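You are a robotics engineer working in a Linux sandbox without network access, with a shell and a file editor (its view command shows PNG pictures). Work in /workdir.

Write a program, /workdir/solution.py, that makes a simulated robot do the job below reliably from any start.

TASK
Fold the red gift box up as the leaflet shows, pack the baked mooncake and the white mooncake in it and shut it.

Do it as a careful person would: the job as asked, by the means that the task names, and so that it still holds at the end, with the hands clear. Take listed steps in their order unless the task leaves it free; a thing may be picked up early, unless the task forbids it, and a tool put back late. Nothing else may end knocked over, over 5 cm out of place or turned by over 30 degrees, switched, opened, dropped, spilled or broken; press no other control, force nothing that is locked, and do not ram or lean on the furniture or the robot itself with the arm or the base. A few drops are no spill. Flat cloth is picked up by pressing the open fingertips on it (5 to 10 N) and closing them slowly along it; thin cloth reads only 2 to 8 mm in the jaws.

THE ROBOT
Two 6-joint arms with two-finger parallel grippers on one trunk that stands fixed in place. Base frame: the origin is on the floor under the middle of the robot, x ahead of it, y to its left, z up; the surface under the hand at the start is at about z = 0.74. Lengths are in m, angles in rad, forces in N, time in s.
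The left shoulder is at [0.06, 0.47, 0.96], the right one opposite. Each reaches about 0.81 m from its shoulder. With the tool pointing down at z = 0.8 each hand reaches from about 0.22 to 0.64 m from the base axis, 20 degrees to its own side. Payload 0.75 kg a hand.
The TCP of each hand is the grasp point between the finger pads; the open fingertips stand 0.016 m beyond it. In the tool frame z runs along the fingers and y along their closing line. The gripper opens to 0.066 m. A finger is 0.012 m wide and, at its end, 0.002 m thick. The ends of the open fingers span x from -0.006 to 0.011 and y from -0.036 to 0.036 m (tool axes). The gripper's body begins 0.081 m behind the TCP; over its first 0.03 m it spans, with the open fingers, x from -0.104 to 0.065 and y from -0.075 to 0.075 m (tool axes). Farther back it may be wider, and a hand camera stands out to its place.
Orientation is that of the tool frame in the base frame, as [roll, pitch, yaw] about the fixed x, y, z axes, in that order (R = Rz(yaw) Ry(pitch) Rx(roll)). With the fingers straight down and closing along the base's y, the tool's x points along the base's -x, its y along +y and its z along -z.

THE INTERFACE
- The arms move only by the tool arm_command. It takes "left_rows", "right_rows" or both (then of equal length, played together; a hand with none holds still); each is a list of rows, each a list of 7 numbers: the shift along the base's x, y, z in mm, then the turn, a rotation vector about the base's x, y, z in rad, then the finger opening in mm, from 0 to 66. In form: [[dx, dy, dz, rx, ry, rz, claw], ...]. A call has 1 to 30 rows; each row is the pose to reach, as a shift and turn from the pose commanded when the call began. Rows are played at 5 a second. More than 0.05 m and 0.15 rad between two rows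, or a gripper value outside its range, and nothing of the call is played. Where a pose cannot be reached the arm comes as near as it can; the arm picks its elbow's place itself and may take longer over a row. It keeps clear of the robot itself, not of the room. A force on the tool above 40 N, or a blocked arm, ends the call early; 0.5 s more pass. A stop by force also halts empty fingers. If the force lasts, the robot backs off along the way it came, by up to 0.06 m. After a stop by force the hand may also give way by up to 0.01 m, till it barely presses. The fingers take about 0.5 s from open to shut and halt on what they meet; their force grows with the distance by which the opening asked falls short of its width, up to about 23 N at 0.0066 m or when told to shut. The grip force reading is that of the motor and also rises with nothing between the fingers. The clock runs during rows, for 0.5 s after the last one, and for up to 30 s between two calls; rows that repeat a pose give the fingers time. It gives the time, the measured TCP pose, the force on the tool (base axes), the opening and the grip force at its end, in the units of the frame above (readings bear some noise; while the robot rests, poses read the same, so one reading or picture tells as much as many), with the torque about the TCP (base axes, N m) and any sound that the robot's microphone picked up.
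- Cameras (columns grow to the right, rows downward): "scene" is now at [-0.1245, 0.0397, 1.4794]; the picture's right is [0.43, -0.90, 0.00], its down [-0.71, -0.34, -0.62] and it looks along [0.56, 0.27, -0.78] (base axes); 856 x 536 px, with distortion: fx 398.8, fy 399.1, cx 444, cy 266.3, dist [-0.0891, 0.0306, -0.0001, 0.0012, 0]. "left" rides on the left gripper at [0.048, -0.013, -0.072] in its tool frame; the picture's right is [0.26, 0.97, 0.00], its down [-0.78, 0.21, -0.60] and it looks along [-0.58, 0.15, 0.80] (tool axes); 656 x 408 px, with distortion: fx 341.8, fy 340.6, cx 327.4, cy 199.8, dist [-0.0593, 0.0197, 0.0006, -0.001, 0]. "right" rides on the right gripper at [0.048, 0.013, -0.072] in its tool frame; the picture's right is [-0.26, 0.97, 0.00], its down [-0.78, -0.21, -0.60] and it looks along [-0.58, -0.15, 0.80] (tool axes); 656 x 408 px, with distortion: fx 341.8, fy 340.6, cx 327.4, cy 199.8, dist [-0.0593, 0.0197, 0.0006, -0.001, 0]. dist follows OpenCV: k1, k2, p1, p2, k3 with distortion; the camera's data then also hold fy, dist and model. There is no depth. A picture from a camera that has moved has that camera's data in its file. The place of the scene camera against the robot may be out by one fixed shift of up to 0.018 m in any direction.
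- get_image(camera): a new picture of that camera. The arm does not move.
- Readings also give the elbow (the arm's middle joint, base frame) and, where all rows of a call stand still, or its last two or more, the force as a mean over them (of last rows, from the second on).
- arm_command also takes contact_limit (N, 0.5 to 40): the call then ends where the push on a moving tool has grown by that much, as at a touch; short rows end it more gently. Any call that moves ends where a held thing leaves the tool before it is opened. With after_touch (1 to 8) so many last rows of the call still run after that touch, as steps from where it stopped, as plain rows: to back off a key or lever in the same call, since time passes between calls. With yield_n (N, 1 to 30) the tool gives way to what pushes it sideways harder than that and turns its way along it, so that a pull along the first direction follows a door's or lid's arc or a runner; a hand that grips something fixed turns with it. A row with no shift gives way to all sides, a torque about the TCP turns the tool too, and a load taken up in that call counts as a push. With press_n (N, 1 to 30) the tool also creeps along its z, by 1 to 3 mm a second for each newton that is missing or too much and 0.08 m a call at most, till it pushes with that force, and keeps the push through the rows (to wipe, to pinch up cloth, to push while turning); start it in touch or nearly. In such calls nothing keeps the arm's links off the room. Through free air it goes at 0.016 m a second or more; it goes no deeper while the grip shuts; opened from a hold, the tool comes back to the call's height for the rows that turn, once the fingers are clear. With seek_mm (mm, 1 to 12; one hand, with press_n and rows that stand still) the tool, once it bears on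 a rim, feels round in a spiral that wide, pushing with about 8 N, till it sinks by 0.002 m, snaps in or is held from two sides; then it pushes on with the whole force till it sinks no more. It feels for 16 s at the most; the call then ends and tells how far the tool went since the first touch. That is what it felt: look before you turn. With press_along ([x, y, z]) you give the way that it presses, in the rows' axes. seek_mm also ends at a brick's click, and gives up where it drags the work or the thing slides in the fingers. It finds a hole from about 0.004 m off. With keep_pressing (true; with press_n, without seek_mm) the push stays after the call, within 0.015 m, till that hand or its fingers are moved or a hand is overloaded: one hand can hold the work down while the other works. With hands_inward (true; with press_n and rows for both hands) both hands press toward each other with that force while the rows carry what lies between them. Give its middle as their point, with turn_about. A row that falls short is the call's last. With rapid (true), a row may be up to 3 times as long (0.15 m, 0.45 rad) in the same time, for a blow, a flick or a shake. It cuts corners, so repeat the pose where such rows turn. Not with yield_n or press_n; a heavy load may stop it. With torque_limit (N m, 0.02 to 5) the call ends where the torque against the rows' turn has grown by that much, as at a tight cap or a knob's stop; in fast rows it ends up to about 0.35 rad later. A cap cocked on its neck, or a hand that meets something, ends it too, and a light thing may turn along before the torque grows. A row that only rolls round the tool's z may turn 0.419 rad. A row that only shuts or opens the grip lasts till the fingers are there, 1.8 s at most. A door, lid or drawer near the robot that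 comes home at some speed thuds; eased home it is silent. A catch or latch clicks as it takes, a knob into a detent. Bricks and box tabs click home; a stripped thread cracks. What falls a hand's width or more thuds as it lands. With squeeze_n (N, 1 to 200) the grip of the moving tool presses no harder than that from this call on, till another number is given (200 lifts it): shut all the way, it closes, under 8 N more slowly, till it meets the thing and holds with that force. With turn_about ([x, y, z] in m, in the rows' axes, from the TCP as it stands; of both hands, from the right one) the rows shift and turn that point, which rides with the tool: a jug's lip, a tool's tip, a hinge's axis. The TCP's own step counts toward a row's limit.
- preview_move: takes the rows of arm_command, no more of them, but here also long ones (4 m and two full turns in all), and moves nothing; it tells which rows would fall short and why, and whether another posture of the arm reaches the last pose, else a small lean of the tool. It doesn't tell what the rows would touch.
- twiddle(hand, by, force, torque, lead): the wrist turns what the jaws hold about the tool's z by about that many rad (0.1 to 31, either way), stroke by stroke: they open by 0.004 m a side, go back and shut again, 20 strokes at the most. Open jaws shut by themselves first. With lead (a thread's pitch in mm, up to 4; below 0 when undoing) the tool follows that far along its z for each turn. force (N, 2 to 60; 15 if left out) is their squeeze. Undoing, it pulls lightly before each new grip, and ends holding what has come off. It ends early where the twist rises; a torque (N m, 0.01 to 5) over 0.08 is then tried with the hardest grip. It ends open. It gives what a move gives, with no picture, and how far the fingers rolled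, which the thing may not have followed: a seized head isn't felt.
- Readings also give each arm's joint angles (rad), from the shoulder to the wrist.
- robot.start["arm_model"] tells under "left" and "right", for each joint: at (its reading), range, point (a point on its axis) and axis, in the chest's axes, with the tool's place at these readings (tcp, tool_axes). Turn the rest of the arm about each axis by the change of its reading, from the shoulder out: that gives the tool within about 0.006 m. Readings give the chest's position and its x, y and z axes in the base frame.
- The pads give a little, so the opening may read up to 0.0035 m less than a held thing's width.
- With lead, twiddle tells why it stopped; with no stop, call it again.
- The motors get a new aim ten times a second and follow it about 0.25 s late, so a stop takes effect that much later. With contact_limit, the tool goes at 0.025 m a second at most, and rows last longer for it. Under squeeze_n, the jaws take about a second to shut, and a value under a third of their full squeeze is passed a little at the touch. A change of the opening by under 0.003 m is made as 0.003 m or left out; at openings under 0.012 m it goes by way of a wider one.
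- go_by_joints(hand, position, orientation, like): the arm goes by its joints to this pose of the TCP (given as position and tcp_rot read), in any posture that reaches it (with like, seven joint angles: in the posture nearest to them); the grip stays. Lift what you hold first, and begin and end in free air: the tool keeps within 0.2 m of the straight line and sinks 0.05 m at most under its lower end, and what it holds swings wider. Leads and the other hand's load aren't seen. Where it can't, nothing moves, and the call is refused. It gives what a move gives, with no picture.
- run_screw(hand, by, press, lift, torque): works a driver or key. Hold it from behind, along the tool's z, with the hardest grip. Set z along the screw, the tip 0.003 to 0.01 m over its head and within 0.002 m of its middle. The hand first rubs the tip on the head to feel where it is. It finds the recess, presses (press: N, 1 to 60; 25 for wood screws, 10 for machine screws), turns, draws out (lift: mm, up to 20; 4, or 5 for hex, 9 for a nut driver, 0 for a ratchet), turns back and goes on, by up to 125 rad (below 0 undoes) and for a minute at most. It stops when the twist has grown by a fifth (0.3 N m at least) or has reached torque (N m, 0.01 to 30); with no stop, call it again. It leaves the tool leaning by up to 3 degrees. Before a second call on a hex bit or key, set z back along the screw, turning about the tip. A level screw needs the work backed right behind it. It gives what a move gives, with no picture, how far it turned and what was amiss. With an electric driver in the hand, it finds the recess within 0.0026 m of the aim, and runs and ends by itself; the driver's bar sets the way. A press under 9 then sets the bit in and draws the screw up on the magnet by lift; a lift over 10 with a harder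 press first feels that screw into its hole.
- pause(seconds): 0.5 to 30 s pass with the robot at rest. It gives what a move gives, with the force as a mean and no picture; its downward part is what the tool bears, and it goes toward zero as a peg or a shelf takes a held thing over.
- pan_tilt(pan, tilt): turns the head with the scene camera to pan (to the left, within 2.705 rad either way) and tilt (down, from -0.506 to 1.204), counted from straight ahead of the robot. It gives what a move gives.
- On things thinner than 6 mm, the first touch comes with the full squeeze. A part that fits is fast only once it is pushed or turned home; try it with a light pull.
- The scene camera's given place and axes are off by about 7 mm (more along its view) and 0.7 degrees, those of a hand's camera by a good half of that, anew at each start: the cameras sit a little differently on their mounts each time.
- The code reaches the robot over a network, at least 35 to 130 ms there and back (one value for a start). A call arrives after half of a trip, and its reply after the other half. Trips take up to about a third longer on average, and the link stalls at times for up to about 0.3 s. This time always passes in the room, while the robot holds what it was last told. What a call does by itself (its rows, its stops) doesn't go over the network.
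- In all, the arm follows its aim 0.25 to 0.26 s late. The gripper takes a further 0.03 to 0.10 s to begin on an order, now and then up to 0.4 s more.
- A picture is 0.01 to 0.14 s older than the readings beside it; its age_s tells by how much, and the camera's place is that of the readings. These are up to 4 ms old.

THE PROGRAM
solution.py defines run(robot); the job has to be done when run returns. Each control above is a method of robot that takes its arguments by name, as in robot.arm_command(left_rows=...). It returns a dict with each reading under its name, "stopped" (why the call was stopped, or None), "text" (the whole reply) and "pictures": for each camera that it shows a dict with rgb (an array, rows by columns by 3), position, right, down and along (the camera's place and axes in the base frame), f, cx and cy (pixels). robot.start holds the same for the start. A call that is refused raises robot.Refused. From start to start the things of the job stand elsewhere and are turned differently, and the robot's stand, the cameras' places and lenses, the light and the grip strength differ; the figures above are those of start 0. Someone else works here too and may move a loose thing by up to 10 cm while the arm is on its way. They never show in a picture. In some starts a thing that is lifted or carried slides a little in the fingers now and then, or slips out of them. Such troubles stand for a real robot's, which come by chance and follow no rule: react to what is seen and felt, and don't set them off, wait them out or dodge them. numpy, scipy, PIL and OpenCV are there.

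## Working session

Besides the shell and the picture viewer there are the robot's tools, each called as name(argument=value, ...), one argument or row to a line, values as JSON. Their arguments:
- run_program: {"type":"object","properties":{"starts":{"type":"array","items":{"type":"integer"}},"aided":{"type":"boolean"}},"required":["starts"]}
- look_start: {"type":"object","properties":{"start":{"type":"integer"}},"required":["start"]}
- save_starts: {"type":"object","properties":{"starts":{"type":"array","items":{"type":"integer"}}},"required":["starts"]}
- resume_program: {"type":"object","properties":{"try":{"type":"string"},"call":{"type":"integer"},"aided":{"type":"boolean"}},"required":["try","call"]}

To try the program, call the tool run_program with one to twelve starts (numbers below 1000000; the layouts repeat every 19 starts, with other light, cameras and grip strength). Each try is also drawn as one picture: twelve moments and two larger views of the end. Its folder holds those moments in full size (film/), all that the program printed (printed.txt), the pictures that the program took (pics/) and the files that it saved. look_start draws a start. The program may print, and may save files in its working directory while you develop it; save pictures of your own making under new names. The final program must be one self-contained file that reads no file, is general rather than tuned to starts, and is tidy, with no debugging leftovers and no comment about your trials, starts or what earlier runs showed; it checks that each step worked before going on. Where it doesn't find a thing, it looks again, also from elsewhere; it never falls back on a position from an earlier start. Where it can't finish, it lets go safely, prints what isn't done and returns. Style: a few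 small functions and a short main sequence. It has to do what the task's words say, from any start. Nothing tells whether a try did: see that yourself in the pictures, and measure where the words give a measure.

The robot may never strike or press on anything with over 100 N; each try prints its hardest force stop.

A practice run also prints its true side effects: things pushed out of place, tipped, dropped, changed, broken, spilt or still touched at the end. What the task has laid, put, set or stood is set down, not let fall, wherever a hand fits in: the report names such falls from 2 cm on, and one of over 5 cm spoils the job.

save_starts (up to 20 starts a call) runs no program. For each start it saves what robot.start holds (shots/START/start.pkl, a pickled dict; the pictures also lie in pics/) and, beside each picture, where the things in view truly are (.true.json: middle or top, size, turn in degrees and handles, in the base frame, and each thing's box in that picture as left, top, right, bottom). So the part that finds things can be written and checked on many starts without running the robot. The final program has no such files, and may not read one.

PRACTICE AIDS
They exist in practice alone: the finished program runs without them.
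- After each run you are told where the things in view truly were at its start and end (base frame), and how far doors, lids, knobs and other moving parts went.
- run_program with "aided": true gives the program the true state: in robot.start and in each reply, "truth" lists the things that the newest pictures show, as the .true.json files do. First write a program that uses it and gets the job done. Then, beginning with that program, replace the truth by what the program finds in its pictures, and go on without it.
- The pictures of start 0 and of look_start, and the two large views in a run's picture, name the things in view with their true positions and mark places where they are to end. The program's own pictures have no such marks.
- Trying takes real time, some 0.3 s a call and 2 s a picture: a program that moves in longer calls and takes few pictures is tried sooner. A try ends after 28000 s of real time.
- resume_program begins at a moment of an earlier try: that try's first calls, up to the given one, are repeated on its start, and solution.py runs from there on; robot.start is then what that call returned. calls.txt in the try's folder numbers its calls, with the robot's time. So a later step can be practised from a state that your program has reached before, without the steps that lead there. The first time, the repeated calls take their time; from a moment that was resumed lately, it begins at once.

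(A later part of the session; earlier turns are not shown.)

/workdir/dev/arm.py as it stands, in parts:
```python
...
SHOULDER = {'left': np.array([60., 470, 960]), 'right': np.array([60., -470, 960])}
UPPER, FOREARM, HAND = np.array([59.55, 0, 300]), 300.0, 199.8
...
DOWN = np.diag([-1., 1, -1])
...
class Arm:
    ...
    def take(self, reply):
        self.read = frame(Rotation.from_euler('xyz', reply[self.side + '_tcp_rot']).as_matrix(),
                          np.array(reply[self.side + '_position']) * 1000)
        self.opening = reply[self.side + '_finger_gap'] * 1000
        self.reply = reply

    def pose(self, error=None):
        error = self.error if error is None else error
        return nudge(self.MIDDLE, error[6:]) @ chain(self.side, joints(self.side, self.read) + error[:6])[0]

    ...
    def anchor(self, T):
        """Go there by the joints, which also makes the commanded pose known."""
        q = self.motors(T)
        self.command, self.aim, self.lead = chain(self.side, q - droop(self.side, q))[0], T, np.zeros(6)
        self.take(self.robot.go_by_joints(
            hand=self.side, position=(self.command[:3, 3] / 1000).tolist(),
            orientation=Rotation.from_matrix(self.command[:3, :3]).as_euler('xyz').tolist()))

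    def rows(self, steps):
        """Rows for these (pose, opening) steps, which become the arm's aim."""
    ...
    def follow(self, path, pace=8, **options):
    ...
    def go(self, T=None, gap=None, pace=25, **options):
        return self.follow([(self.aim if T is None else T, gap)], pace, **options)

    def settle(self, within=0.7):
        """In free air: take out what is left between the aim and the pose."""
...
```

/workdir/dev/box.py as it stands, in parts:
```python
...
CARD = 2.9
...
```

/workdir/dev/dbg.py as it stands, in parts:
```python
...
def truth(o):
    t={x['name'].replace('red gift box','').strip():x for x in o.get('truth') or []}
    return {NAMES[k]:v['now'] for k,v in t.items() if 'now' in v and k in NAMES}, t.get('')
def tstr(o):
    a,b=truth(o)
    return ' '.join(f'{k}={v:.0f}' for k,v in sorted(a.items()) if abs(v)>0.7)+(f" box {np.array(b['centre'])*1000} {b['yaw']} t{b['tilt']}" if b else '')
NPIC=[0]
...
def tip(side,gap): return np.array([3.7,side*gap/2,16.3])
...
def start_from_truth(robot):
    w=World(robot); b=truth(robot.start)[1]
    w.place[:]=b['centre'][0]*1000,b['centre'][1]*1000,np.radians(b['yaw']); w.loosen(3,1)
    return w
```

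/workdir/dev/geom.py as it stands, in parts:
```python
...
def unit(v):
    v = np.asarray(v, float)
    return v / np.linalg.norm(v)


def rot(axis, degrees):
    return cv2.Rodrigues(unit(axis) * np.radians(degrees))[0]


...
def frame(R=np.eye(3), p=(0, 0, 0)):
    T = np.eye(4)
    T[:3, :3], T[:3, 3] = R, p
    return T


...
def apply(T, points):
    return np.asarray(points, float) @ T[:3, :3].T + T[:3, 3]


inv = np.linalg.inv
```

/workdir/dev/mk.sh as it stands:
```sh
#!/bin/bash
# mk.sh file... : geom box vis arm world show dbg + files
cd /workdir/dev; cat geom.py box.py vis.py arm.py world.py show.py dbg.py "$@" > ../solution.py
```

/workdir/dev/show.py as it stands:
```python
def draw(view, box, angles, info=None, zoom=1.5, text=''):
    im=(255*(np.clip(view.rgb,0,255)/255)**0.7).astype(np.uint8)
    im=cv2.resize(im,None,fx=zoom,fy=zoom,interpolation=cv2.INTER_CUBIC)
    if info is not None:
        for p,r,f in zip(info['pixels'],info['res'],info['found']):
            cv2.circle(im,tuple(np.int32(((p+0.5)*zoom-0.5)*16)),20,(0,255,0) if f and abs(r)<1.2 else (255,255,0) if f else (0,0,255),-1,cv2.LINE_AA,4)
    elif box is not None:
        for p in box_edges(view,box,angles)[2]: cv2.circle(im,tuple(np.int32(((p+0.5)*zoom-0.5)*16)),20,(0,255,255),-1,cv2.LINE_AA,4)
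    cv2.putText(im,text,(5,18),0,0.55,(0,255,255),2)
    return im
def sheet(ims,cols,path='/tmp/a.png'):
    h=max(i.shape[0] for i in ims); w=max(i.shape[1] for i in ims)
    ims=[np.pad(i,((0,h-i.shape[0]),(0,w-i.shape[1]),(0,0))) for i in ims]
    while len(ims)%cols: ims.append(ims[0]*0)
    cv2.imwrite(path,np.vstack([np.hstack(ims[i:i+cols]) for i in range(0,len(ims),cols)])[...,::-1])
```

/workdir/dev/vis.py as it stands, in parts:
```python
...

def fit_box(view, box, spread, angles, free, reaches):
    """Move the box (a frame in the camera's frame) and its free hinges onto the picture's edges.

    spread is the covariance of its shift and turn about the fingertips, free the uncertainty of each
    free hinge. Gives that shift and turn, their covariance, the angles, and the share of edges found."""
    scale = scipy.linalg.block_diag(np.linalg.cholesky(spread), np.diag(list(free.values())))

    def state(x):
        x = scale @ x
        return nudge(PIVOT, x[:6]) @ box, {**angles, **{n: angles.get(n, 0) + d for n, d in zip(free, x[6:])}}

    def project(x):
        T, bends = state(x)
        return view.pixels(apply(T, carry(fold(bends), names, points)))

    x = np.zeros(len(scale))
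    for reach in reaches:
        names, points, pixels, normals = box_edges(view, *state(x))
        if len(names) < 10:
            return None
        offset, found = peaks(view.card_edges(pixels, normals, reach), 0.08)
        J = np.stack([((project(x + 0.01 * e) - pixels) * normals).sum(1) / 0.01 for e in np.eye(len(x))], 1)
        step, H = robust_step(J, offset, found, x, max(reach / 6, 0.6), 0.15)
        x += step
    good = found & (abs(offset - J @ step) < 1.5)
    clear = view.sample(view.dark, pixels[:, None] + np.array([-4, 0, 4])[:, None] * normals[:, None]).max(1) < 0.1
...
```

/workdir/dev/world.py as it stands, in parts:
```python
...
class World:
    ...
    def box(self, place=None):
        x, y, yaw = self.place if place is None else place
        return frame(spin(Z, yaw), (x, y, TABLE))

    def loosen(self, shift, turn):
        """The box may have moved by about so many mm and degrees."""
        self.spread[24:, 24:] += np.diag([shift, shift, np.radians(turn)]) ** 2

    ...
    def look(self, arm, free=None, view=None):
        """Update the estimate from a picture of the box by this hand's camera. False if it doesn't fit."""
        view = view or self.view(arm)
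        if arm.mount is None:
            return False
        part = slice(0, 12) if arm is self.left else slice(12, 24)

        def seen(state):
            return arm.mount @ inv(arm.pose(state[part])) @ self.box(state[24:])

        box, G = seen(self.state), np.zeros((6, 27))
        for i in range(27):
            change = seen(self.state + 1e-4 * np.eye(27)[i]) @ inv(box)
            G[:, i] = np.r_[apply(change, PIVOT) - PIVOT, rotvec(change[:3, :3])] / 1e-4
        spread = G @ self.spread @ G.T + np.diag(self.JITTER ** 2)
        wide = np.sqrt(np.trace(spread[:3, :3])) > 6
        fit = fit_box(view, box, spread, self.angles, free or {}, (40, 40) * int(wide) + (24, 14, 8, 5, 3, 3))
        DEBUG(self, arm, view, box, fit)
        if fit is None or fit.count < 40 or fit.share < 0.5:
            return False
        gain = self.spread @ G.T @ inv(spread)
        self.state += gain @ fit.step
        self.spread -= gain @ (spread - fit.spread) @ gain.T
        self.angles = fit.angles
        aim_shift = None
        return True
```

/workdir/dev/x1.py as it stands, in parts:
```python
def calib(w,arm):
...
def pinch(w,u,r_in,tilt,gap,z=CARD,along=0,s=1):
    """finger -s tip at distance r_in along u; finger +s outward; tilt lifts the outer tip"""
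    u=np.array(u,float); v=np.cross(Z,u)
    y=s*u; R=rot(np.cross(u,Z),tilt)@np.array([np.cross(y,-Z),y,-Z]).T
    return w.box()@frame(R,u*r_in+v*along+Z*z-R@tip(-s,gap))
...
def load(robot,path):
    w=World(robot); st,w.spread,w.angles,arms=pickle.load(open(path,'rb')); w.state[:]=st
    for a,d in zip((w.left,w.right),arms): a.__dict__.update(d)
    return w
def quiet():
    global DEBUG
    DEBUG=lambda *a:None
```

run_program(
  starts=[16],
  aided=true,
)

```text
start 16: the program ran to its end; ended at 133 s after 50 calls; force stops 0; side effects: gift box is still touched; gift box left side is still touched; picture: runs/025_start16/film.png
truly, at the start (base frame, m): red gift box middle [0.441, 0.205, 0.741], turned -12.0 degrees; baked mooncake middle [0.414, -0.09, 0.755], turned -27.0 degrees; red gift box inside top [0.441, 0.207, 0.743], turned -12.0 degrees; white mooncake middle [0.461, -0.22, 0.755], turned -89.0 degrees; red gift box left front ear middle [0.32, 0.152, 0.741], turned to -0.0 degrees (shut 90.0, open 0.0); red gift box left side middle [0.336, 0.228, 0.741], turned to -0.0 degrees (shut 90.0, open 0.0); red gift box front wall middle [0.425, 0.13, 0.741], turned to -0.0 degrees (shut 90.0, open 0.0); red gift box wall top middle [0.419, 0.102, 0.741], turned to -0.0 degrees (shut 90.0, open 0.0); red gift box inner wall middle [0.413, 0.074, 0.741], turned to -0.0 degrees (shut 90.0, open 0.0); red gift box left back ear middle [0.353, 0.303, 0.741], turned to 0.0 degrees (shut 90.0, open 0.0); red gift box back wall middle [0.457, 0.281, 0.741], turned to -0.0 degrees (shut 90.0, open 0.0); red gift box left lid wing middle [0.381, 0.373, 0.741], turned to 0.0 degrees (shut 90.0, open 0.0); red gift box right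 front ear middle [0.529, 0.107, 0.741], turned to -0.0 degrees (shut 90.0, open 0.0); red gift box right side middle [0.546, 0.183, 0.741], turned to -0.0 degrees (shut 90.0, open 0.0); red gift box lid middle [0.473, 0.351, 0.741], turned to -0.0 degrees (shut 90.0, open 0.0); red gift box right back ear middle [0.562, 0.258, 0.741], turned to 0.0 degrees (shut 90.0, open 0.0)
truly, at the end (base frame, m): red gift box middle [0.415, 0.156, 0.741], turned -12.0 degrees; baked mooncake middle [0.414, -0.09, 0.755], turned -27.0 degrees; red gift box inside top [0.415, 0.158, 0.743], turned -12.0 degrees; white mooncake middle [0.461, -0.22, 0.755], turned -89.0 degrees; red gift box left side middle [0.322, 0.175, 0.764], turned to 60.4 degrees (shut 90.0, open 0.0); red gift box front wall middle [0.399, 0.081, 0.742], turned to 0.3 degrees (shut 90.0, open 0.0); red gift box wall top middle [0.393, 0.052, 0.742], turned to -0.0 degrees (shut 90.0, open 0.0); red gift box left back ear middle [0.338, 0.251, 0.764], turned to 0.0 degrees (shut 90.0, open 0.0); red gift box left front ear middle [0.307, 0.099, 0.764], turned to -0.0 degrees (shut 90.0, open 0.0); red gift box inner wall middle [0.388, 0.024, 0.742], turned to -0.0 degrees (shut 90.0, open 0.0); red gift box right front ear middle [0.504, 0.059, 0.742], turned to 0.4 degrees (shut 90.0, open 0.0); red gift box right side middle [0.52, 0.135, 0.742], turned to 0.0 degrees (shut 90.0, open 0.0); red gift box back wall middle [0.43, 0.232, 0.741], turned to 0.0 degrees (shut 90.0, open 0.0); red gift box left lid wing middle [0.353, 0.324, 0.742], turned to 0.0 degrees (shut 90.0, open 0.0); red gift box right back ear middle [0.535, 0.21, 0.742], turned to 0.1 degrees (shut 90.0, open 0.0); red gift box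 lid middle [0.445, 0.303, 0.742], turned to -0.0 degrees (shut 90.0, open 0.0)
truly, parts that move: red gift box left front ear turns from 90 (shut) to 0 (open) degrees: -0 at the start, -0 to -0 on the way, -0 at the end; red gift box left side turns from 90 (shut) to 0 (open) degrees: -0 at the start, -0 to 128 on the way, 60.4 at the end; red gift box front wall turns from 90 (shut) to 0 (open) degrees: -0 at the start, -0 to 0.4 on the way, 0.3 at the end; red gift box wall top turns from 90 (shut) to 0 (open) degrees: -0 at the start, -0 to -0 on the way, -0 at the end; red gift box inner wall turns from 90 (shut) to 0 (open) degrees: -0 at the start, -0 to -0 on the way, -0 at the end; red gift box left back ear turns from 90 (shut) to 0 (open) degrees: 0 at the start, 0 to 0.1 on the way, 0 at the end; red gift box back wall turns from 90 (shut) to 0 (open) degrees: -0 at the start, -0.1 to -0 on the way, 0 at the end; red gift box left lid wing turns from 90 (shut) to 0 (open) degrees: 0 at the start, 0 to 0 on the way, 0 at the end
[ 0.   0.2 -0.2  0.2  1.8  5.4] [ 4.6 -0.6 -1. ] [440.2 205.1] -11.853803841733997
True [406.5 147.7  -0.2]
hold r tips [ 25.  -17.4  20.1] [ 25.  -17.4  20.1] err [ 4.7 11.8 27.5] gap 0.0/0.0 g 22.4 F [-2.6 -4.2 11.3]  |  box [411. 155. 741.] -10.0 t0
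20 (125 2 b1 t0|14.3) (141 -15 b2 t0|0.8)
30 (124 9 b2 t0|20.4) (141 -14 b2 t0|6.3)
45 (116 20 b3 t0|36.9) (139 -13 b3 t0|15.1)
60 (105 29 b4 t0|52.3) (143 -14 b4 t0|23.4)
75 (94 34 b4 t0|66.2) (140 -12 b4 t0|30.7)
90 (86 36 b4 t0|78.0) (141 -14 b5 t0|37.2)
105 (76 36 b5 t0|93.8) (139 -12 b5 t0|45.7)
120 (66 33 b5 t0|110.5) (140 -14 b5 t0|54.5)
135 (57 27 b5 t0|128.0) (140 -13 b5 t0|64.2)
side-=60 box [415. 156. 741.] -12.0 t0
```

```bash
cd /workdir; cat > dev/e16.py <<'E'
def run(robot):
    w=start_from_truth(robot); a=w.left
    w.right.anchor(frame(DOWN,(300,-300,950)))
    quiet()
    calib(w,a)
    for u,s,name in (((-1,0,0),1,'side-'),((1,0,0),-1,'side+')):
      def st():
        T=inv(w.box())@a.pose(); p=apply(T,tip(s,a.opening));q=apply(T,tip(-s,a.opening)); A,b=truth(a.reply)
        return '(%.1f %.1f %.1f %.1f g%.1f %.1fN b%.0f|%.1f)'%(q@u,q[2],p@u,p[2],a.opening,a.reply['left_gripper_force'],(np.array(b['centre'])*1000-w.box()[:3,3])@w.box()[:3,:3]@u,A.get(name,-9))
      def send(steps,**o):
        a.take(robot.arm_command(left_rows=a.rows(steps),**o))
      for depth,sq,h in ((-3,3,1.0),(-3,4.5,1.0),(-4,6,1.0),(-6,8,1.0),(-3,4.5,1.8),(-4,6,0)):
        t0=-np.degrees((CARD-h)/66); r=72
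        a.go(pinch(w,u,r,t0,66,50,s=s),66,squeeze_n=200); w.loosen(8,3); ok=w.look(a,{name:3})
        if truth(a.reply)[0].get(name,0)>3: break
        a.go(pinch(w,u,r,t0,66,10,s=s),pace=10); ok=ok,w.look(a); a.settle()
        a.go(pinch(w,u,r,t0,66,depth,s=s),pace=3); line=st()
        send([(pinch(w,u,r,t0,60,depth,s=s),0)],squeeze_n=sq); line+=st()
        g=a.opening
        send([(pinch(w,u,r,t,g,depth,s=s),0) for t in (1,4)]); line+='\n   '+st()
        if a.opening>50:
            send([(pinch(w,u,r,t,g,depth,s=s),0) for t in (11,18,24)]); line+=st()
        a.gap=a.opening
        a.go(frame(p=(0,0,15))@a.aim,squeeze_n=200); a.go(frame(p=(0,0,30))@a.aim,66); print(name,depth,sq,h,ok,line,st().split('|')[1])
E
dev/mk.sh x1.py e16.py
```

```text
(no output)
```

run_program(
  starts=[15],
  aided=true,
)

```text
start 15: the program ran to its end; ended at 108 s after 99 calls; force stops 0; side effects: none; picture: runs/026_start15/film.png
truly, at the start (base frame, m): red gift box middle [0.422, 0.168, 0.741], turned -74.0 degrees; baked mooncake middle [0.483, -0.116, 0.755], turned 177.0 degrees; red gift box inside top [0.423, 0.168, 0.743], turned -74.0 degrees; white mooncake middle [0.385, -0.075, 0.755], turned 59.0 degrees; red gift box right front ear middle [0.377, 0.043, 0.741], turned to -0.0 degrees (shut 90.0, open 0.0); red gift box left side middle [0.391, 0.271, 0.741], turned to -0.0 degrees (shut 90.0, open 0.0); red gift box left front ear middle [0.317, 0.249, 0.741], turned to -0.0 degrees (shut 90.0, open 0.0); red gift box left back ear middle [0.465, 0.292, 0.741], turned to 0.0 degrees (shut 90.0, open 0.0); red gift box right side middle [0.452, 0.065, 0.741], turned to -0.0 degrees (shut 90.0, open 0.0); red gift box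 front wall middle [0.347, 0.146, 0.741], turned to -0.0 degrees (shut 90.0, open 0.0); red gift box back wall middle [0.496, 0.19, 0.741], turned to -0.0 degrees (shut 90.0, open 0.0); red gift box wall top middle [0.32, 0.138, 0.741], turned to -0.0 degrees (shut 90.0, open 0.0); red gift box left lid wing middle [0.54, 0.301, 0.741], turned to 0.0 degrees (shut 90.0, open 0.0); red gift box inner wall middle [0.292, 0.13, 0.741], turned to -0.0 degrees (shut 90.0, open 0.0); red gift box right back ear middle [0.525, 0.087, 0.741], turned to 0.0 degrees (shut 90.0, open 0.0); red gift box lid middle [0.565, 0.21, 0.741], turned to -0.0 degrees (shut 90.0, open 0.0)
truly, at the end (base frame, m): red gift box middle [0.434, 0.153, 0.741], turned -72.0 degrees; baked mooncake middle [0.483, -0.116, 0.755], turned 177.0 degrees; red gift box inside top [0.436, 0.154, 0.743], turned -72.0 degrees; white mooncake middle [0.385, -0.075, 0.755], turned 59.0 degrees; red gift box right side middle [0.467, 0.051, 0.742], turned to 0.4 degrees (shut 90.0, open 0.0); red gift box right back ear middle [0.54, 0.074, 0.742], turned to 0.2 degrees (shut 90.0, open 0.0); red gift box right front ear middle [0.393, 0.028, 0.742], turned to 0.1 degrees (shut 90.0, open 0.0); red gift box back wall middle [0.508, 0.177, 0.741], turned to 0.0 degrees (shut 90.0, open 0.0); red gift box front wall middle [0.361, 0.13, 0.742], turned to 0.1 degrees (shut 90.0, open 0.0); red gift box wall top middle [0.333, 0.121, 0.742], turned to -0.0 degrees (shut 90.0, open 0.0); red gift box right lid wing middle [0.607, 0.109, 0.742], turned to 0.1 degrees (shut 90.0, open 0.0); red gift box inner wall middle [0.306, 0.113, 0.742], turned to -0.0 degrees (shut 90.0, open 0.0); red gift box lid middle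 [0.577, 0.198, 0.741], turned to -0.0 degrees (shut 90.0, open 0.0); red gift box left side middle [0.402, 0.255, 0.743], turned to 4.2 degrees (shut 90.0, open 0.0); red gift box left back ear middle [0.475, 0.278, 0.743], turned to 0.1 degrees (shut 90.0, open 0.0); red gift box left front ear middle [0.328, 0.232, 0.743], turned to -0.0 degrees (shut 90.0, open 0.0)
truly, parts that move: red gift box right front ear turns from 90 (shut) to 0 (open) degrees: -0 at the start, -0 to 0.1 on the way, 0.1 at the end; red gift box left side turns from 90 (shut) to 0 (open) degrees: -0 at the start, -0 to 6.6 on the way, 4.2 at the end; red gift box left front ear turns from 90 (shut) to 0 (open) degrees: -0 at the start, -0 to -0 on the way, -0 at the end; red gift box left back ear turns from 90 (shut) to 0 (open) degrees: 0 at the start, 0 to 0.1 on the way, 0.1 at the end; red gift box right side turns from 90 (shut) to 0 (open) degrees: -0 at the start, -0 to 0.9 on the way, 0.4 at the end; red gift box front wall turns from 90 (shut) to 0 (open) degrees: -0 at the start, -0 to 0.1 on the way, 0.1 at the end; red gift box back wall turns from 90 (shut) to 0 (open) degrees: -0 at the start, -0 to 0.1 on the way, 0 at the end; red gift box wall top turns from 90 (shut) to 0 (open) degrees: -0 at the start, -0 to -0 on the way, -0 at the end
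[ 0.5 -0.4  0.5 -1.4  3.7 -0.5] [12.9 -1.8 -0.3] [419.6 168.3] -73.59905647092388
side- -3 3 1.0 (True, True) (69.7 2.3 135.2 -0.2 g65.5 0.1N b-5|0.1)(70.9 2.1 128.5 -0.1 g57.7 4.3N b-4|0.1)
   (70.7 2.4 128.0 5.8 g57.4 3.9N b-4|6.6)(75.0 3.8 114.3 21.0 g42.9 0.1N b0|4.1) 4.1)
side+ -3 3 1.0 (True, True) (72.8 2.8 138.6 1.0 g65.8 0.8N b-1|0.0)(76.0 2.8 134.9 2.0 g58.9 2.5N b2|0.3)
   (85.9 3.2 120.3 6.0 g34.5 0.0N b8|0.4) 0.4)
side+ -3 4.5 1.0 (True, True) (73.2 2.4 139.3 0.9 g66.1 0.0N b-1|0.4)(75.8 2.6 135.2 2.0 g59.4 4.3N b2|0.6)
   (80.1 2.8 126.7 6.6 g46.7 0.5N b6|0.7) 0.7)
side+ -4 6 1.0 (True, True) (73.7 2.4 139.8 1.0 g66.1 0.1N b1|0.7)(77.0 2.6 135.9 2.0 g58.9 3.5N b3|0.8)
   (85.4 2.9 121.8 5.9 g36.5 0.0N b5|0.8) 0.8)
side+ -6 8 1.0 (True, True) (73.7 2.2 139.8 0.7 g66.1 0.0N b0|0.8)(78.9 2.6 136.3 2.1 g57.4 2.1N b3|0.9)
   (81.8 2.4 127.4 6.5 g45.8 0.1N b2|0.7) 0.7)
side+ -3 4.5 1.8 (True, True) (75.2 2.5 141.3 2.2 g66.1 0.8N b1|0.7)(78.1 2.7 129.7 2.5 g51.6 1.8N b-3|0.7)
   (82.5 2.7 118.8 5.7 g36.5 0.0N b-6|0.0) 0.0)
side+ -4 6 0 (True, True) (70.6 2.5 134.9 -0.6 g64.4 0.0N b-1|0.0)(76.1 2.7 134.1 1.1 g58.0 3.5N b1|0.9)
   (81.7 2.9 127.4 6.8 g45.8 0.0N b1|0.4) 0.4)
```

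```bash
cd /workdir; python3 - <<'E'
import re
s=open('dev/vis.py').read()
s=s.replace('''def fit_box(view, box, spread, angles, free, reaches):''','''def fit_box(view, box, spread, angles, free, reaches, seed=0):''')
s=s.replace('''    x = np.zeros(len(scale))
    for reach in reaches:
        names,''','''    x = np.random.default_rng(seed).normal(size=len(scale)) * (seed > 0)
    for reach in reaches:
        names,''')
open('dev/vis.py','w').write(s)
s=open('dev/world.py').read()
s=s.replace('''        fit = fit_box(view, box, spread, self.angles, free or {}, (40, 40) * int(wide) + (24, 14, 8, 5, 3, 3))
''','''        fit = None
        for seed in range(12):
            new = fit_box(view, box, spread, self.angles, free or {}, (40, 40) * int(wide) + (24, 14, 8, 5, 3, 3), seed)
            if new and (fit is None or new.count > fit.count):
                fit = new
            if fit and fit.share > 0.85:
                break
''').replace("        aim_shift = None\n","").replace("fit.share < 0.5","fit.share < 0.7")
open('dev/world.py','w').write(s)
E
cat >> dev/x1.py <<'E'
def lean(azimuth,tilt,roll=0):
    """fingers point toward the azimuth, tilt from vertical; roll 0: closing line level, small camera below"""
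    return rot(Z,azimuth)@rot(Y,-tilt)@rot(Z,roll)@DOWN
def calib2(w,arm):
    c=w.box()[:3,3]; d=c-SHOULDER[arm.side]; az=np.degrees(np.arctan2(d[1],d[0])); out=np.hypot(*d[:2]); n=unit(d*(1,1,0))
    first=True
    for r,dz,daz,tilt,roll in ((0,200,0,10,0),(-40,130,40,25,30),(-30,110,-40,30,-20),(-20,90,0,40,80),(-40,80,0,35,-80),(0,60,0,40,0)):
        R=lean(az+daz,tilt,roll); T=frame(R,c+n*r+Z*dz)
        for _ in range(60):
            if np.linalg.norm(T[:3,3]-R[:,2]*HAND-SHOULDER[arm.side])<550: break
            T[:3,3]-=n*5
        if first: arm.anchor(T); first=False
        else: arm.go(T)
        w.look(arm); arm.aim=arm.pose()
    print(arm.side,np.degrees(arm.error[:6]),arm.error[6:9],w.place[:2],np.degrees(w.place[2]))
def brief():
    global DEBUG
    def DEBUG(w,arm,view,box,fit):
        NPIC[0]+=1
        if fit is None: print('look',NPIC[0],'none'); return
        if fit.share<0.85: print('look',NPIC[0],arm.side[0],'n',fit.count,'share %.2f'%fit.share,'step',fit.step[:3],np.degrees(fit.step[3:]))
        cv2.imwrite(f'look{NPIC[0]:03d}.jpg',draw(view,fit.box,fit.angles,fit.info,1,str(NPIC[0]))[...,::-1])
E
cat > dev/e17.py <<'E'
def run(robot):
    w=start_from_truth(robot); a=w.left; b=w.right
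    brief()
    a.anchor(frame(DOWN,(330,520,1000)))
    calib2(w,b); b.go(frame(DOWN,(330,-350,980)))
    calib2(w,a)
    def drag(at,depth,path,yaw0=90):
        H=frame(rot(Z,yaw0)@DOWN,(*at,CARD-16.3))
        a.go(frame(p=Z*40)@w.box()@H,66); w.loosen(8,5); w.look(a)
        a.go(frame(p=Z*4)@w.box()@H,66,pace=10); a.settle()
        start=w.place.copy()
        a.go(frame(p=-Z*depth)@w.box()@H,pace=3)
        a.follow([(frame(p=-Z*depth)@w.box(start+np.array(p)*(1,1,np.pi/180))@H,None) for p in path],6)
        F=a.reply['left_wrist_force']; hand=a.pose()@inv(H)
        a.go(frame(p=Z*40)@a.aim); w.place[:]=start+np.array(path[-1])*(1,1,np.pi/180); w.loosen(15,10); ok=w.look(a)
        print(at,depth,path[-1],'hand',hand[:2,3]-start[:2],np.degrees(np.arctan2(hand[1,0],hand[0,0])-start[2]).round(1),'got',(w.place-start)*(1,1,180/np.pi),ok,F,tstr(a.reply))
    drag((0,0),3,[(0,0,-15)],0)
    drag((0,0),3,[(-20,0,-10),(0,0,-20)],0)
    drag((-106,20),3,[(0,0,-15)],0)
    drag((0,0),3,[(-30,-30,0)],0)
    drag((0,0),1.5,[(0,40,0)],0)
    drag((0,0),6,[(0,-40,0)],0)
E
dev/mk.sh x1.py e17.py
```

```text
(no output)
```

run_program(
  starts=[16],
  aided=true,
)

```text
start 16: the program crashed; ended at 103 s after 60 calls; force stops 2, the hardest at 41 N; side effects: none; picture: runs/027_start16/film.png
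truly, at the start (base frame, m): red gift box middle [0.441, 0.205, 0.741], turned -12.0 degrees; baked mooncake middle [0.414, -0.09, 0.755], turned -27.0 degrees; red gift box inside top [0.441, 0.207, 0.743], turned -12.0 degrees; white mooncake middle [0.461, -0.22, 0.755], turned -89.0 degrees; red gift box left front ear middle [0.32, 0.152, 0.741], turned to -0.0 degrees (shut 90.0, open 0.0); red gift box left side middle [0.336, 0.228, 0.741], turned to -0.0 degrees (shut 90.0, open 0.0); red gift box front wall middle [0.425, 0.13, 0.741], turned to -0.0 degrees (shut 90.0, open 0.0); red gift box wall top middle [0.419, 0.102, 0.741], turned to -0.0 degrees (shut 90.0, open 0.0); red gift box inner wall middle [0.413, 0.074, 0.741], turned to -0.0 degrees (shut 90.0, open 0.0); red gift box left back ear middle [0.353, 0.303, 0.741], turned to 0.0 degrees (shut 90.0, open 0.0); red gift box back wall middle [0.457, 0.281, 0.741], turned to -0.0 degrees (shut 90.0, open 0.0); red gift box left lid wing middle [0.381, 0.373, 0.741], turned to 0.0 degrees (shut 90.0, open 0.0); red gift box right front ear middle [0.529, 0.107, 0.741], turned to -0.0 degrees (shut 90.0, open 0.0); red gift box right side middle [0.546, 0.183, 0.741], turned to -0.0 degrees (shut 90.0, open 0.0); red gift box lid middle [0.473, 0.351, 0.741], turned to -0.0 degrees (shut 90.0, open 0.0); red gift box right back ear middle [0.562, 0.258, 0.741], turned to 0.0 degrees (shut 90.0, open 0.0)
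truly, at the end (base frame, m): red gift box middle [0.433, 0.213, 0.741], turned -17.0 degrees; baked mooncake middle [0.414, -0.09, 0.755], turned -27.0 degrees; red gift box inside top [0.434, 0.214, 0.743], turned -17.0 degrees; white mooncake middle [0.461, -0.22, 0.755], turned -89.0 degrees; red gift box front wall middle [0.411, 0.139, 0.742], turned to 0.0 degrees (shut 90.0, open 0.0); red gift box wall top middle [0.403, 0.111, 0.742], turned to 0.0 degrees (shut 90.0, open 0.0); red gift box inner wall middle [0.395, 0.084, 0.742], turned to 0.0 degrees (shut 90.0, open 0.0); red gift box right front ear middle [0.514, 0.108, 0.742], turned to 0.1 degrees (shut 90.0, open 0.0); red gift box right side middle [0.536, 0.182, 0.742], turned to 0.4 degrees (shut 90.0, open 0.0); red gift box left front ear middle [0.309, 0.169, 0.742], turned to 0.1 degrees (shut 90.0, open 0.0); red gift box left side middle [0.331, 0.244, 0.742], turned to 0.3 degrees (shut 90.0, open 0.0); red gift box back wall middle [0.456, 0.287, 0.742], turned to 0.0 degrees (shut 90.0, open 0.0); red gift box right back ear middle [0.558, 0.255, 0.742], turned to 0.3 degrees (shut 90.0, open 0.0); red gift box left back ear middle [0.353, 0.317, 0.742], turned to 0.1 degrees (shut 90.0, open 0.0); red gift box lid middle [0.476, 0.356, 0.742], turned to -0.0 degrees (shut 90.0, open 0.0); red gift box right lid wing middle [0.568, 0.331, 0.742], turned to 0.0 degrees (shut 90.0, open 0.0)
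truly, parts that move: red gift box left front ear turns from 90 (shut) to 0 (open) degrees: -0 at the start, -0 to 0.1 on the way, 0.1 at the end; red gift box left side turns from 90 (shut) to 0 (open) degrees: -0 at the start, -0 to 0.3 on the way, 0.3 at the end; red gift box front wall turns from 90 (shut) to 0 (open) degrees: -0 at the start, -0 to 0.1 on the way, 0 at the end; red gift box wall top turns from 90 (shut) to 0 (open) degrees: -0 at the start, -0 to -0 on the way, 0 at the end; red gift box inner wall turns from 90 (shut) to 0 (open) degrees: -0 at the start, -0 to -0 on the way, 0 at the end; red gift box left back ear turns from 90 (shut) to 0 (open) degrees: 0 at the start, 0 to 0.2 on the way, 0.1 at the end; red gift box back wall turns from 90 (shut) to 0 (open) degrees: -0 at the start, -0 to 0.2 on the way, 0 at the end; red gift box left lid wing turns from 90 (shut) to 0 (open) degrees: 0 at the start, 0 to 0 on the way, 0 at the end
right [-0.   0.5 -0.3  0.8 -2.   0.7] [-2.4 -2.   3.2] [441.4 205.4] -11.795453503638496
look 11 l n 4 share 0.02 step [-0.  0.  0.] [-0. -0.  0.]
left [ 0.2 -0.2  0.2  0.2  1.8  5.5] [ 5.5 -2.6 -1.6] [440.6 205.8] -11.823607657695957
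look 14 l n 78 share 0.66 step [ 5.4 -5.5 -4.6] [  0.2   9.5 -10.6]
(0, 0) 3 (0, 0, -15) hand [12.1 -8. ] -11.1 got [  0.   0. -15.] False [-9.2, 6.0, 28.5]  box [439. 208. 741.] -13.0 t0
look 15 l n 81 share 0.69 step [ 4.8 -7.3 -6.4] [  0.3   9.6 -10.9]
look 16 l n 87 share 0.56 step [-4.8 -8.5 -7.8] [  1.   25.  -27.5]
(0, 0) 3 (0, 0, -20) hand [ 6.2 -7.3] -7.5 got [  0.   0. -20.] False [-5.3, 1.4, 27.7]  box [434. 207. 742.] -15.0 t0
look 17 l n 87 share 0.54 step [-10.5 -10.4  -9.7] [  1.2  25.1 -27.6]
look 18 l n 56 share 0.35 step [-26.1 -17.7 -17.3] [  0.9  28.4 -30.3]
(-106, 20) 3 (0, 0, -15) hand [ 51.9 -55.3] 13.9 got [  0.   0. -15.] False [0.1, -4.5, 2.9]  box [433. 213. 741.] -17.0 t0
look 19 l n 24 share 0.21 step [ 6.9 -8.5 -7.9] [ 0.2  4.3 -4.5]
Traceback (most recent call last):
  File "solution.py", line 606, in run
    drag((0,0),3,[(-30,-30,0)],0)
    ~~~~^^^^^^^^^^^^^^^^^^^^^^^^^
  File "solution.py", line 596, in drag
    a.go(frame(p=Z*4)@w.box()@H,66,pace=10); a.settle()
                                             ~~~~~~~~^^
  File "solution.py", line 437, in settle
    self.go(aim)
    ~~~~~~~^^^^^
  File "solution.py", line 427, in go
    return self.follow([(self.aim if T is None else T, gap)], pace, **options)
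           ~~~~~~~~~~~^^^^^^^^^^^^^^^^^^^^^^^^^^^^^^^^^^^^^^^^^^^^^^^^^^^^^^^^
  File "solution.py", line 420, in follow
    self.take(self.robot.arm_command(**{self.side + '_rows': self.rows(steps[i:i + 30])}, **options))
              ~~~~~~~~~~~~~~~~~~~~~~^^^^^^^^^^^^^^^^^^^^^^^^^^^^^^^^^^^^^^^^^^^^^^^^^^^^^^^^^^^^^^^^
Refused: row 1 steps farther than a row can; nothing moved
```

```bash
cd /workdir; sed -i 's/CARD-16.3/CARD+16.3/' dev/e17.py; dev/mk.sh x1.py e17.py
```

```text
(no output)
```

run_program(
  starts=[16],
  aided=true,
)

```text
start 16: the program crashed; ended at 63 s after 30 calls; force stops 0; side effects: none; picture: runs/028_start16/film.png
truly, at the start (base frame, m): red gift box middle [0.441, 0.205, 0.741], turned -12.0 degrees; baked mooncake middle [0.414, -0.09, 0.755], turned -27.0 degrees; red gift box inside top [0.441, 0.207, 0.743], turned -12.0 degrees; white mooncake middle [0.461, -0.22, 0.755], turned -89.0 degrees; red gift box left front ear middle [0.32, 0.152, 0.741], turned to -0.0 degrees (shut 90.0, open 0.0); red gift box left side middle [0.336, 0.228, 0.741], turned to -0.0 degrees (shut 90.0, open 0.0); red gift box front wall middle [0.425, 0.13, 0.741], turned to -0.0 degrees (shut 90.0, open 0.0); red gift box wall top middle [0.419, 0.102, 0.741], turned to -0.0 degrees (shut 90.0, open 0.0); red gift box inner wall middle [0.413, 0.074, 0.741], turned to -0.0 degrees (shut 90.0, open 0.0); red gift box left back ear middle [0.353, 0.303, 0.741], turned to 0.0 degrees (shut 90.0, open 0.0); red gift box back wall middle [0.457, 0.281, 0.741], turned to -0.0 degrees (shut 90.0, open 0.0); red gift box left lid wing middle [0.381, 0.373, 0.741], turned to 0.0 degrees (shut 90.0, open 0.0); red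 gift box right front ear middle [0.529, 0.107, 0.741], turned to -0.0 degrees (shut 90.0, open 0.0); red gift box right side middle [0.546, 0.183, 0.741], turned to -0.0 degrees (shut 90.0, open 0.0); red gift box lid middle [0.473, 0.351, 0.741], turned to -0.0 degrees (shut 90.0, open 0.0); red gift box right back ear middle [0.562, 0.258, 0.741], turned to 0.0 degrees (shut 90.0, open 0.0)
truly, at the end (base frame, m): red gift box middle [0.441, 0.205, 0.741], turned -12.0 degrees; baked mooncake middle [0.414, -0.09, 0.755], turned -27.0 degrees; red gift box inside top [0.441, 0.207, 0.743], turned -12.0 degrees; white mooncake middle [0.461, -0.22, 0.755], turned -89.0 degrees; red gift box front wall middle [0.425, 0.13, 0.741], turned to -0.0 degrees (shut 90.0, open 0.0); red gift box back wall middle [0.457, 0.281, 0.741], turned to -0.0 degrees (shut 90.0, open 0.0); red gift box wall top middle [0.419, 0.102, 0.741], turned to -0.0 degrees (shut 90.0, open 0.0); red gift box left side middle [0.336, 0.228, 0.741], turned to -0.0 degrees (shut 90.0, open 0.0); red gift box right side middle [0.546, 0.183, 0.741], turned to -0.0 degrees (shut 90.0, open 0.0); red gift box left front ear middle [0.32, 0.152, 0.741], turned to -0.0 degrees (shut 90.0, open 0.0); red gift box inner wall middle [0.413, 0.074, 0.741], turned to -0.0 degrees (shut 90.0, open 0.0); red gift box right front ear middle [0.529, 0.107, 0.741], turned to -0.0 degrees (shut 90.0, open 0.0); red gift box left back ear middle [0.353, 0.303, 0.741], turned to 0.0 degrees (shut 90.0, open 0.0); red gift box right back ear middle [0.562, 0.258, 0.741], turned to 0.0 degrees (shut 90.0, open 0.0); red gift box lid middle [0.473, 0.351, 0.741], turned to -0.0 degrees (shut 90.0, open 0.0);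 red gift box left lid wing middle [0.381, 0.373, 0.741], turned to 0.0 degrees (shut 90.0, open 0.0)
truly, parts that move: red gift box left front ear turns from 90 (shut) to 0 (open) degrees: -0 at the start, -0 to -0 on the way, -0 at the end; red gift box left side turns from 90 (shut) to 0 (open) degrees: -0 at the start, -0 to -0 on the way, -0 at the end; red gift box front wall turns from 90 (shut) to 0 (open) degrees: -0 at the start, -0 to -0 on the way, -0 at the end; red gift box wall top turns from 90 (shut) to 0 (open) degrees: -0 at the start, -0 to -0 on the way, -0 at the end; red gift box inner wall turns from 90 (shut) to 0 (open) degrees: -0 at the start, -0 to -0 on the way, -0 at the end; red gift box left back ear turns from 90 (shut) to 0 (open) degrees: 0 at the start, 0 to 0 on the way, 0 at the end; red gift box back wall turns from 90 (shut) to 0 (open) degrees: -0 at the start, -0 to -0 on the way, -0 at the end; red gift box left lid wing turns from 90 (shut) to 0 (open) degrees: 0 at the start, 0 to 0 on the way, 0 at the end
right [-0.   0.6 -0.5  0.8 -1.9  0.9] [-2.4 -2.4  3.4] [441.4 205.4] -11.834315736218924
look 11 l n 17 share 0.07 step [-0.1 -0.1  0. ] [ 0. -0.  0.]
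left [ 0.1 -0.1  0.2  0.2  1.7  5.4] [ 5.9 -2.3 -1. ] [440.4 205.8] -11.810378816192562
Traceback (most recent call last):
  File "solution.py", line 603, in run
    drag((0,0),3,[(0,0,-15)],0)
    ~~~~^^^^^^^^^^^^^^^^^^^^^^^
  File "solution.py", line 596, in drag
    a.go(frame(p=Z*4)@w.box()@H,66,pace=10); a.settle()
                                             ~~~~~~~~^^
  File "solution.py", line 437, in settle
    self.go(aim)
    ~~~~~~~^^^^^
  File "solution.py", line 427, in go
    return self.follow([(self.aim if T is None else T, gap)], pace, **options)
           ~~~~~~~~~~~^^^^^^^^^^^^^^^^^^^^^^^^^^^^^^^^^^^^^^^^^^^^^^^^^^^^^^^^
  File "solution.py", line 420, in follow
    self.take(self.robot.arm_command(**{self.side + '_rows': self.rows(steps[i:i + 30])}, **options))
              ~~~~~~~~~~~~~~~~~~~~~~^^^^^^^^^^^^^^^^^^^^^^^^^^^^^^^^^^^^^^^^^^^^^^^^^^^^^^^^^^^^^^^^
Refused: row 1 steps farther than a row can; nothing moved
```

```bash
cd /workdir; python3 - <<'E'
import pickle
st=pickle.load(open('shots/16/start.pkl','rb'))
for j in st['arm_model']['left']['joints']: print(j['range'])
E
sed -n 14,40p runs/028_start16/calls.txt | cut -c1-100; python3 - <<'E'
import cv2,glob,numpy as np
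f=sorted(glob.glob('/workdir/runs/028_start16/look*.jpg'))
ims=[cv2.resize(cv2.imread(x),None,fx=0.5,fy=0.5,interpolation=cv2.INTER_AREA) for x in f]
g=sorted(glob.glob('/workdir/runs/028_start16/film/*'))[-3:]
ims+=[cv2.resize(cv2.imread(x),ims[0].shape[1::-1],interpolation=cv2.INTER_AREA) for x in g]
while len(ims)%4: ims.append(ims[0]*0)
cv2.imwrite('/tmp/a.png',np.vstack([np.hstack(ims[i:i+4]) for i in range(0,len(ims),4)]))
E
```

```text
14 33.0 s arm_command
15 34.6 s go_by_joints
16 34.8 s get_image
17 38.3 s arm_command
18 38.4 s get_image
19 43.5 s arm_command
20 43.6 s get_image
21 49.0 s arm_command
22 49.2 s get_image
23 55.3 s arm_command
24 55.4 s get_image
25 60.2 s arm_command
26 60.3 s get_image
27 61.3 s arm_command
28 61.4 s get_image
29 62.9 s arm_commandTraceback (most recent call last):
  File "<stdin>", line 3, in <module>
KeyError: 'joints'
```

View /tmp/a.png

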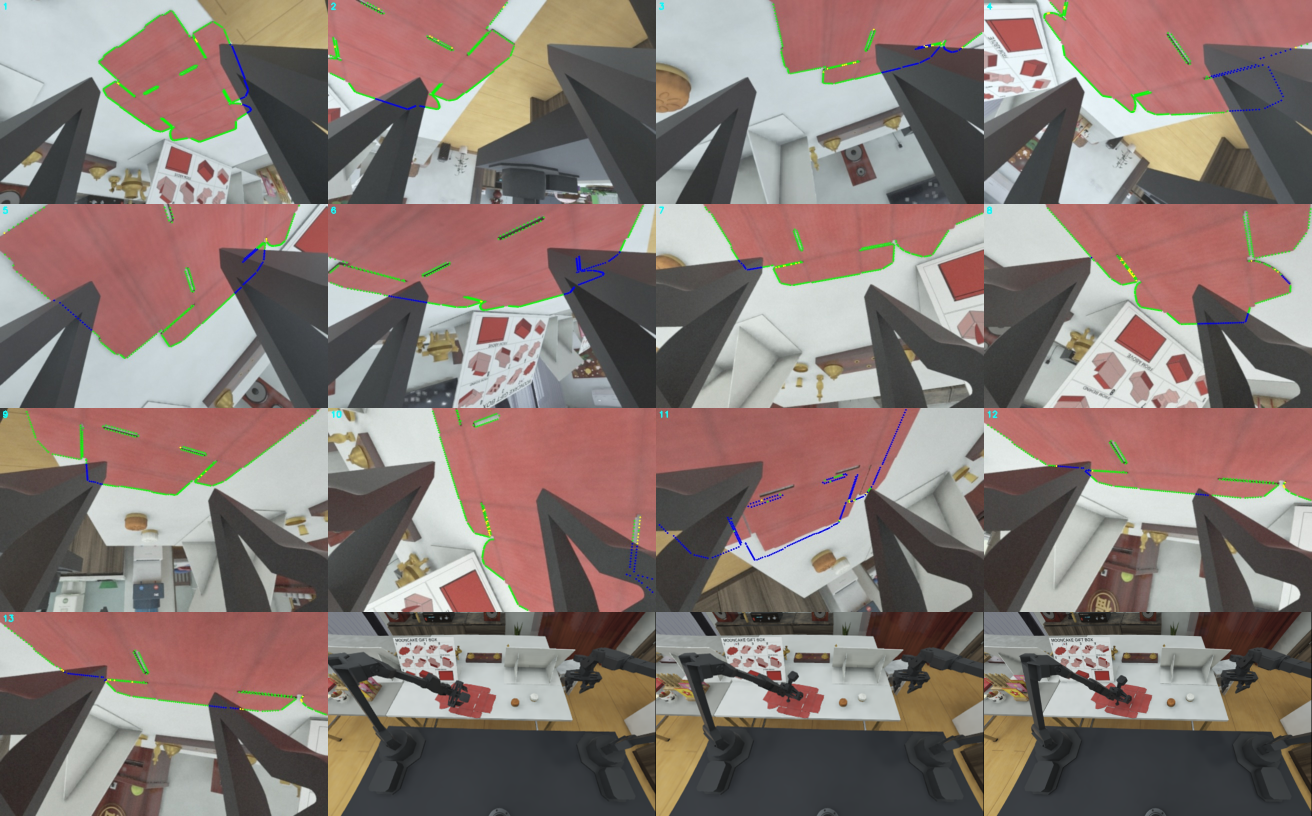

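```bash
cd /workdir; python3 - <<'E'
import pickle
st=pickle.load(open('shots/16/start.pkl','rb'))
print(str(st['arm_model']['left'])[:1500])
E
cat > dev/e12.py <<'E'
def run(robot):
    print(robot.start['text'][:1500])
E
dev/mk.sh x1.py e12.py
```

```text
{'at': [0.8779, 0.14102, 0.0, 1.44531, 0.00035, 1.57656, 0.87476], 'range': [[-3.05433, 3.05433], [-1.81514, 1.22173], [0.0, 0.0], [0.03491, 3.10669], [-3.05433, 3.05433], [-1.8326, 2.19911], [-3.05433, 3.05433]], 'point': [[0.06, 0.47, -0.048], [0.06, 0.47, 0.0], [0.06, 0.47, 0.0], [0.1246, 0.3922, 0.2887], [0.2523, 0.2383, 0.2856], [0.3162, 0.1614, 0.284], [0.3148, 0.1631, 0.1793]], 'axis': [[0.0, 0.0, -1.0], [0.7694, 0.6388, 0.0], [0.0, 0.0, 0.0], [0.7694, 0.6388, 0.0], [-0.6387, 0.7693, 0.0155], [0.7694, 0.6388, -0.0003], [0.0138, -0.0161, 0.9998]], 'slides': [False, False, False, False, False, False, False], 'tcp': [0.3135, 0.1646, 0.0843], 'tool_axes': [[-0.9999, 0.0023, 0.0131], [0.0025, 0.9999, 0.0161], [-0.013, 0.0161, -0.9998]]}
```

resume_program(
  try="028_start16",
  call=27,
)

```text
start 16: the program ran to its end; ended at 61 s after 0 calls; force stops 0; side effects: none; picture: runs/029_start16/film.png
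truly, at the start (base frame, m): red gift box middle [0.441, 0.205, 0.741], turned -12.0 degrees; baked mooncake middle [0.414, -0.09, 0.755], turned -27.0 degrees; red gift box inside top [0.441, 0.207, 0.743], turned -12.0 degrees; white mooncake middle [0.461, -0.22, 0.755], turned -89.0 degrees; red gift box left front ear middle [0.32, 0.152, 0.741], turned to -0.0 degrees (shut 90.0, open 0.0); red gift box left side middle [0.336, 0.228, 0.741], turned to -0.0 degrees (shut 90.0, open 0.0); red gift box front wall middle [0.425, 0.13, 0.741], turned to -0.0 degrees (shut 90.0, open 0.0); red gift box wall top middle [0.419, 0.102, 0.741], turned to -0.0 degrees (shut 90.0, open 0.0); red gift box inner wall middle [0.413, 0.074, 0.741], turned to -0.0 degrees (shut 90.0, open 0.0); red gift box left back ear middle [0.353, 0.303, 0.741], turned to 0.0 degrees (shut 90.0, open 0.0); red gift box back wall middle [0.457, 0.281, 0.741], turned to -0.0 degrees (shut 90.0, open 0.0); red gift box left lid wing middle [0.381, 0.373, 0.741], turned to 0.0 degrees (shut 90.0, open 0.0); red gift box right front ear middle [0.529, 0.107, 0.741], turned to -0.0 degrees (shut 90.0, open 0.0); red gift box right side middle [0.546, 0.183, 0.741], turned to -0.0 degrees (shut 90.0, open 0.0); red gift box lid middle [0.473, 0.351, 0.741], turned to -0.0 degrees (shut 90.0, open 0.0); red gift box right back ear middle [0.562, 0.258, 0.741], turned to 0.0 degrees (shut 90.0, open 0.0)
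truly, at the end (base frame, m): red gift box middle [0.441, 0.205, 0.741], turned -12.0 degrees; baked mooncake middle [0.414, -0.09, 0.755], turned -27.0 degrees; red gift box inside top [0.441, 0.207, 0.743], turned -12.0 degrees; white mooncake middle [0.461, -0.22, 0.755], turned -89.0 degrees; red gift box front wall middle [0.425, 0.13, 0.741], turned to -0.0 degrees (shut 90.0, open 0.0); red gift box back wall middle [0.457, 0.281, 0.741], turned to -0.0 degrees (shut 90.0, open 0.0); red gift box wall top middle [0.419, 0.102, 0.741], turned to -0.0 degrees (shut 90.0, open 0.0); red gift box left side middle [0.336, 0.228, 0.741], turned to -0.0 degrees (shut 90.0, open 0.0); red gift box right side middle [0.546, 0.183, 0.741], turned to -0.0 degrees (shut 90.0, open 0.0); red gift box left front ear middle [0.32, 0.152, 0.741], turned to -0.0 degrees (shut 90.0, open 0.0); red gift box inner wall middle [0.413, 0.074, 0.741], turned to -0.0 degrees (shut 90.0, open 0.0); red gift box right front ear middle [0.529, 0.107, 0.741], turned to -0.0 degrees (shut 90.0, open 0.0); red gift box left back ear middle [0.353, 0.303, 0.741], turned to 0.0 degrees (shut 90.0, open 0.0); red gift box right back ear middle [0.562, 0.258, 0.741], turned to 0.0 degrees (shut 90.0, open 0.0); red gift box lid middle [0.473, 0.351, 0.741], turned to -0.0 degrees (shut 90.0, open 0.0); red gift box left lid wing middle [0.381, 0.373, 0.741], turned to 0.0 degrees (shut 90.0, open 0.0)
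truly, parts that move: red gift box left front ear turns from 90 (shut) to 0 (open) degrees: -0 at the start, -0 to -0 on the way, -0 at the end; red gift box left side turns from 90 (shut) to 0 (open) degrees: -0 at the start, -0 to -0 on the way, -0 at the end; red gift box front wall turns from 90 (shut) to 0 (open) degrees: -0 at the start, -0 to -0 on the way, -0 at the end; red gift box wall top turns from 90 (shut) to 0 (open) degrees: -0 at the start, -0 to -0 on the way, -0 at the end; red gift box inner wall turns from 90 (shut) to 0 (open) degrees: -0 at the start, -0 to -0 on the way, -0 at the end; red gift box left back ear turns from 90 (shut) to 0 (open) degrees: 0 at the start, 0 to 0 on the way, 0 at the end; red gift box back wall turns from 90 (shut) to 0 (open) degrees: -0 at the start, -0 to -0 on the way, -0 at the end; red gift box left lid wing turns from 90 (shut) to 0 (open) degrees: 0 at the start, 0 to 0 on the way, 0 at the end
time_s: 61.3
left_position: [0.4311, 0.2042, 0.7969]
left_tcp_rot: [-3.035, 0.609, 2.698]
left_wrist_force: [-0.8, 1.2, -3.2]
left_ft_torque: [-0.01, -0.06, 0.01]
left_finger_gap: 0.066
left_gripper_force: 0.1
left_joint angles: [0.62, 0.415, 0.0, 2.143, 2.981, 0.033, -2.838]
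left_elbow: [0.2029, 0.368, 1.21]
left hand out of reach, approached as far as the arm can: row 1 (row 1: the arm can't take that pose from this posture; short by 0.004 m and 0.017 rad)
right_position: [0.3274, -0.3535, 0.9813]
right_tcp_rot: [-3.117, -0.012, -3.121]
right_wrist_force: [0.1, 0.7, -1.3]
right_ft_torque: [0.01, -0.01, 0.02]
right_finger_gap: 0.066
right_gripper_force: 0.0
right_joint angles: [0.424, -0.169, 0.0, 2.026, -0.019, 1.306, 0.407]
right_elbow: [0.0671, -0.4671, 1.2659]
left joints allow a turn about the tool's z of: [1.047, -5.934]
chest position: [0.0001, 0.0002, 0.9601]
chest axes: [[1.0, 0.0, 0.0], [0.0, 1.0, 0.0], [0.0, 0.0, 1.0]]
head pan, tilt: [0.031, 0.995]
```

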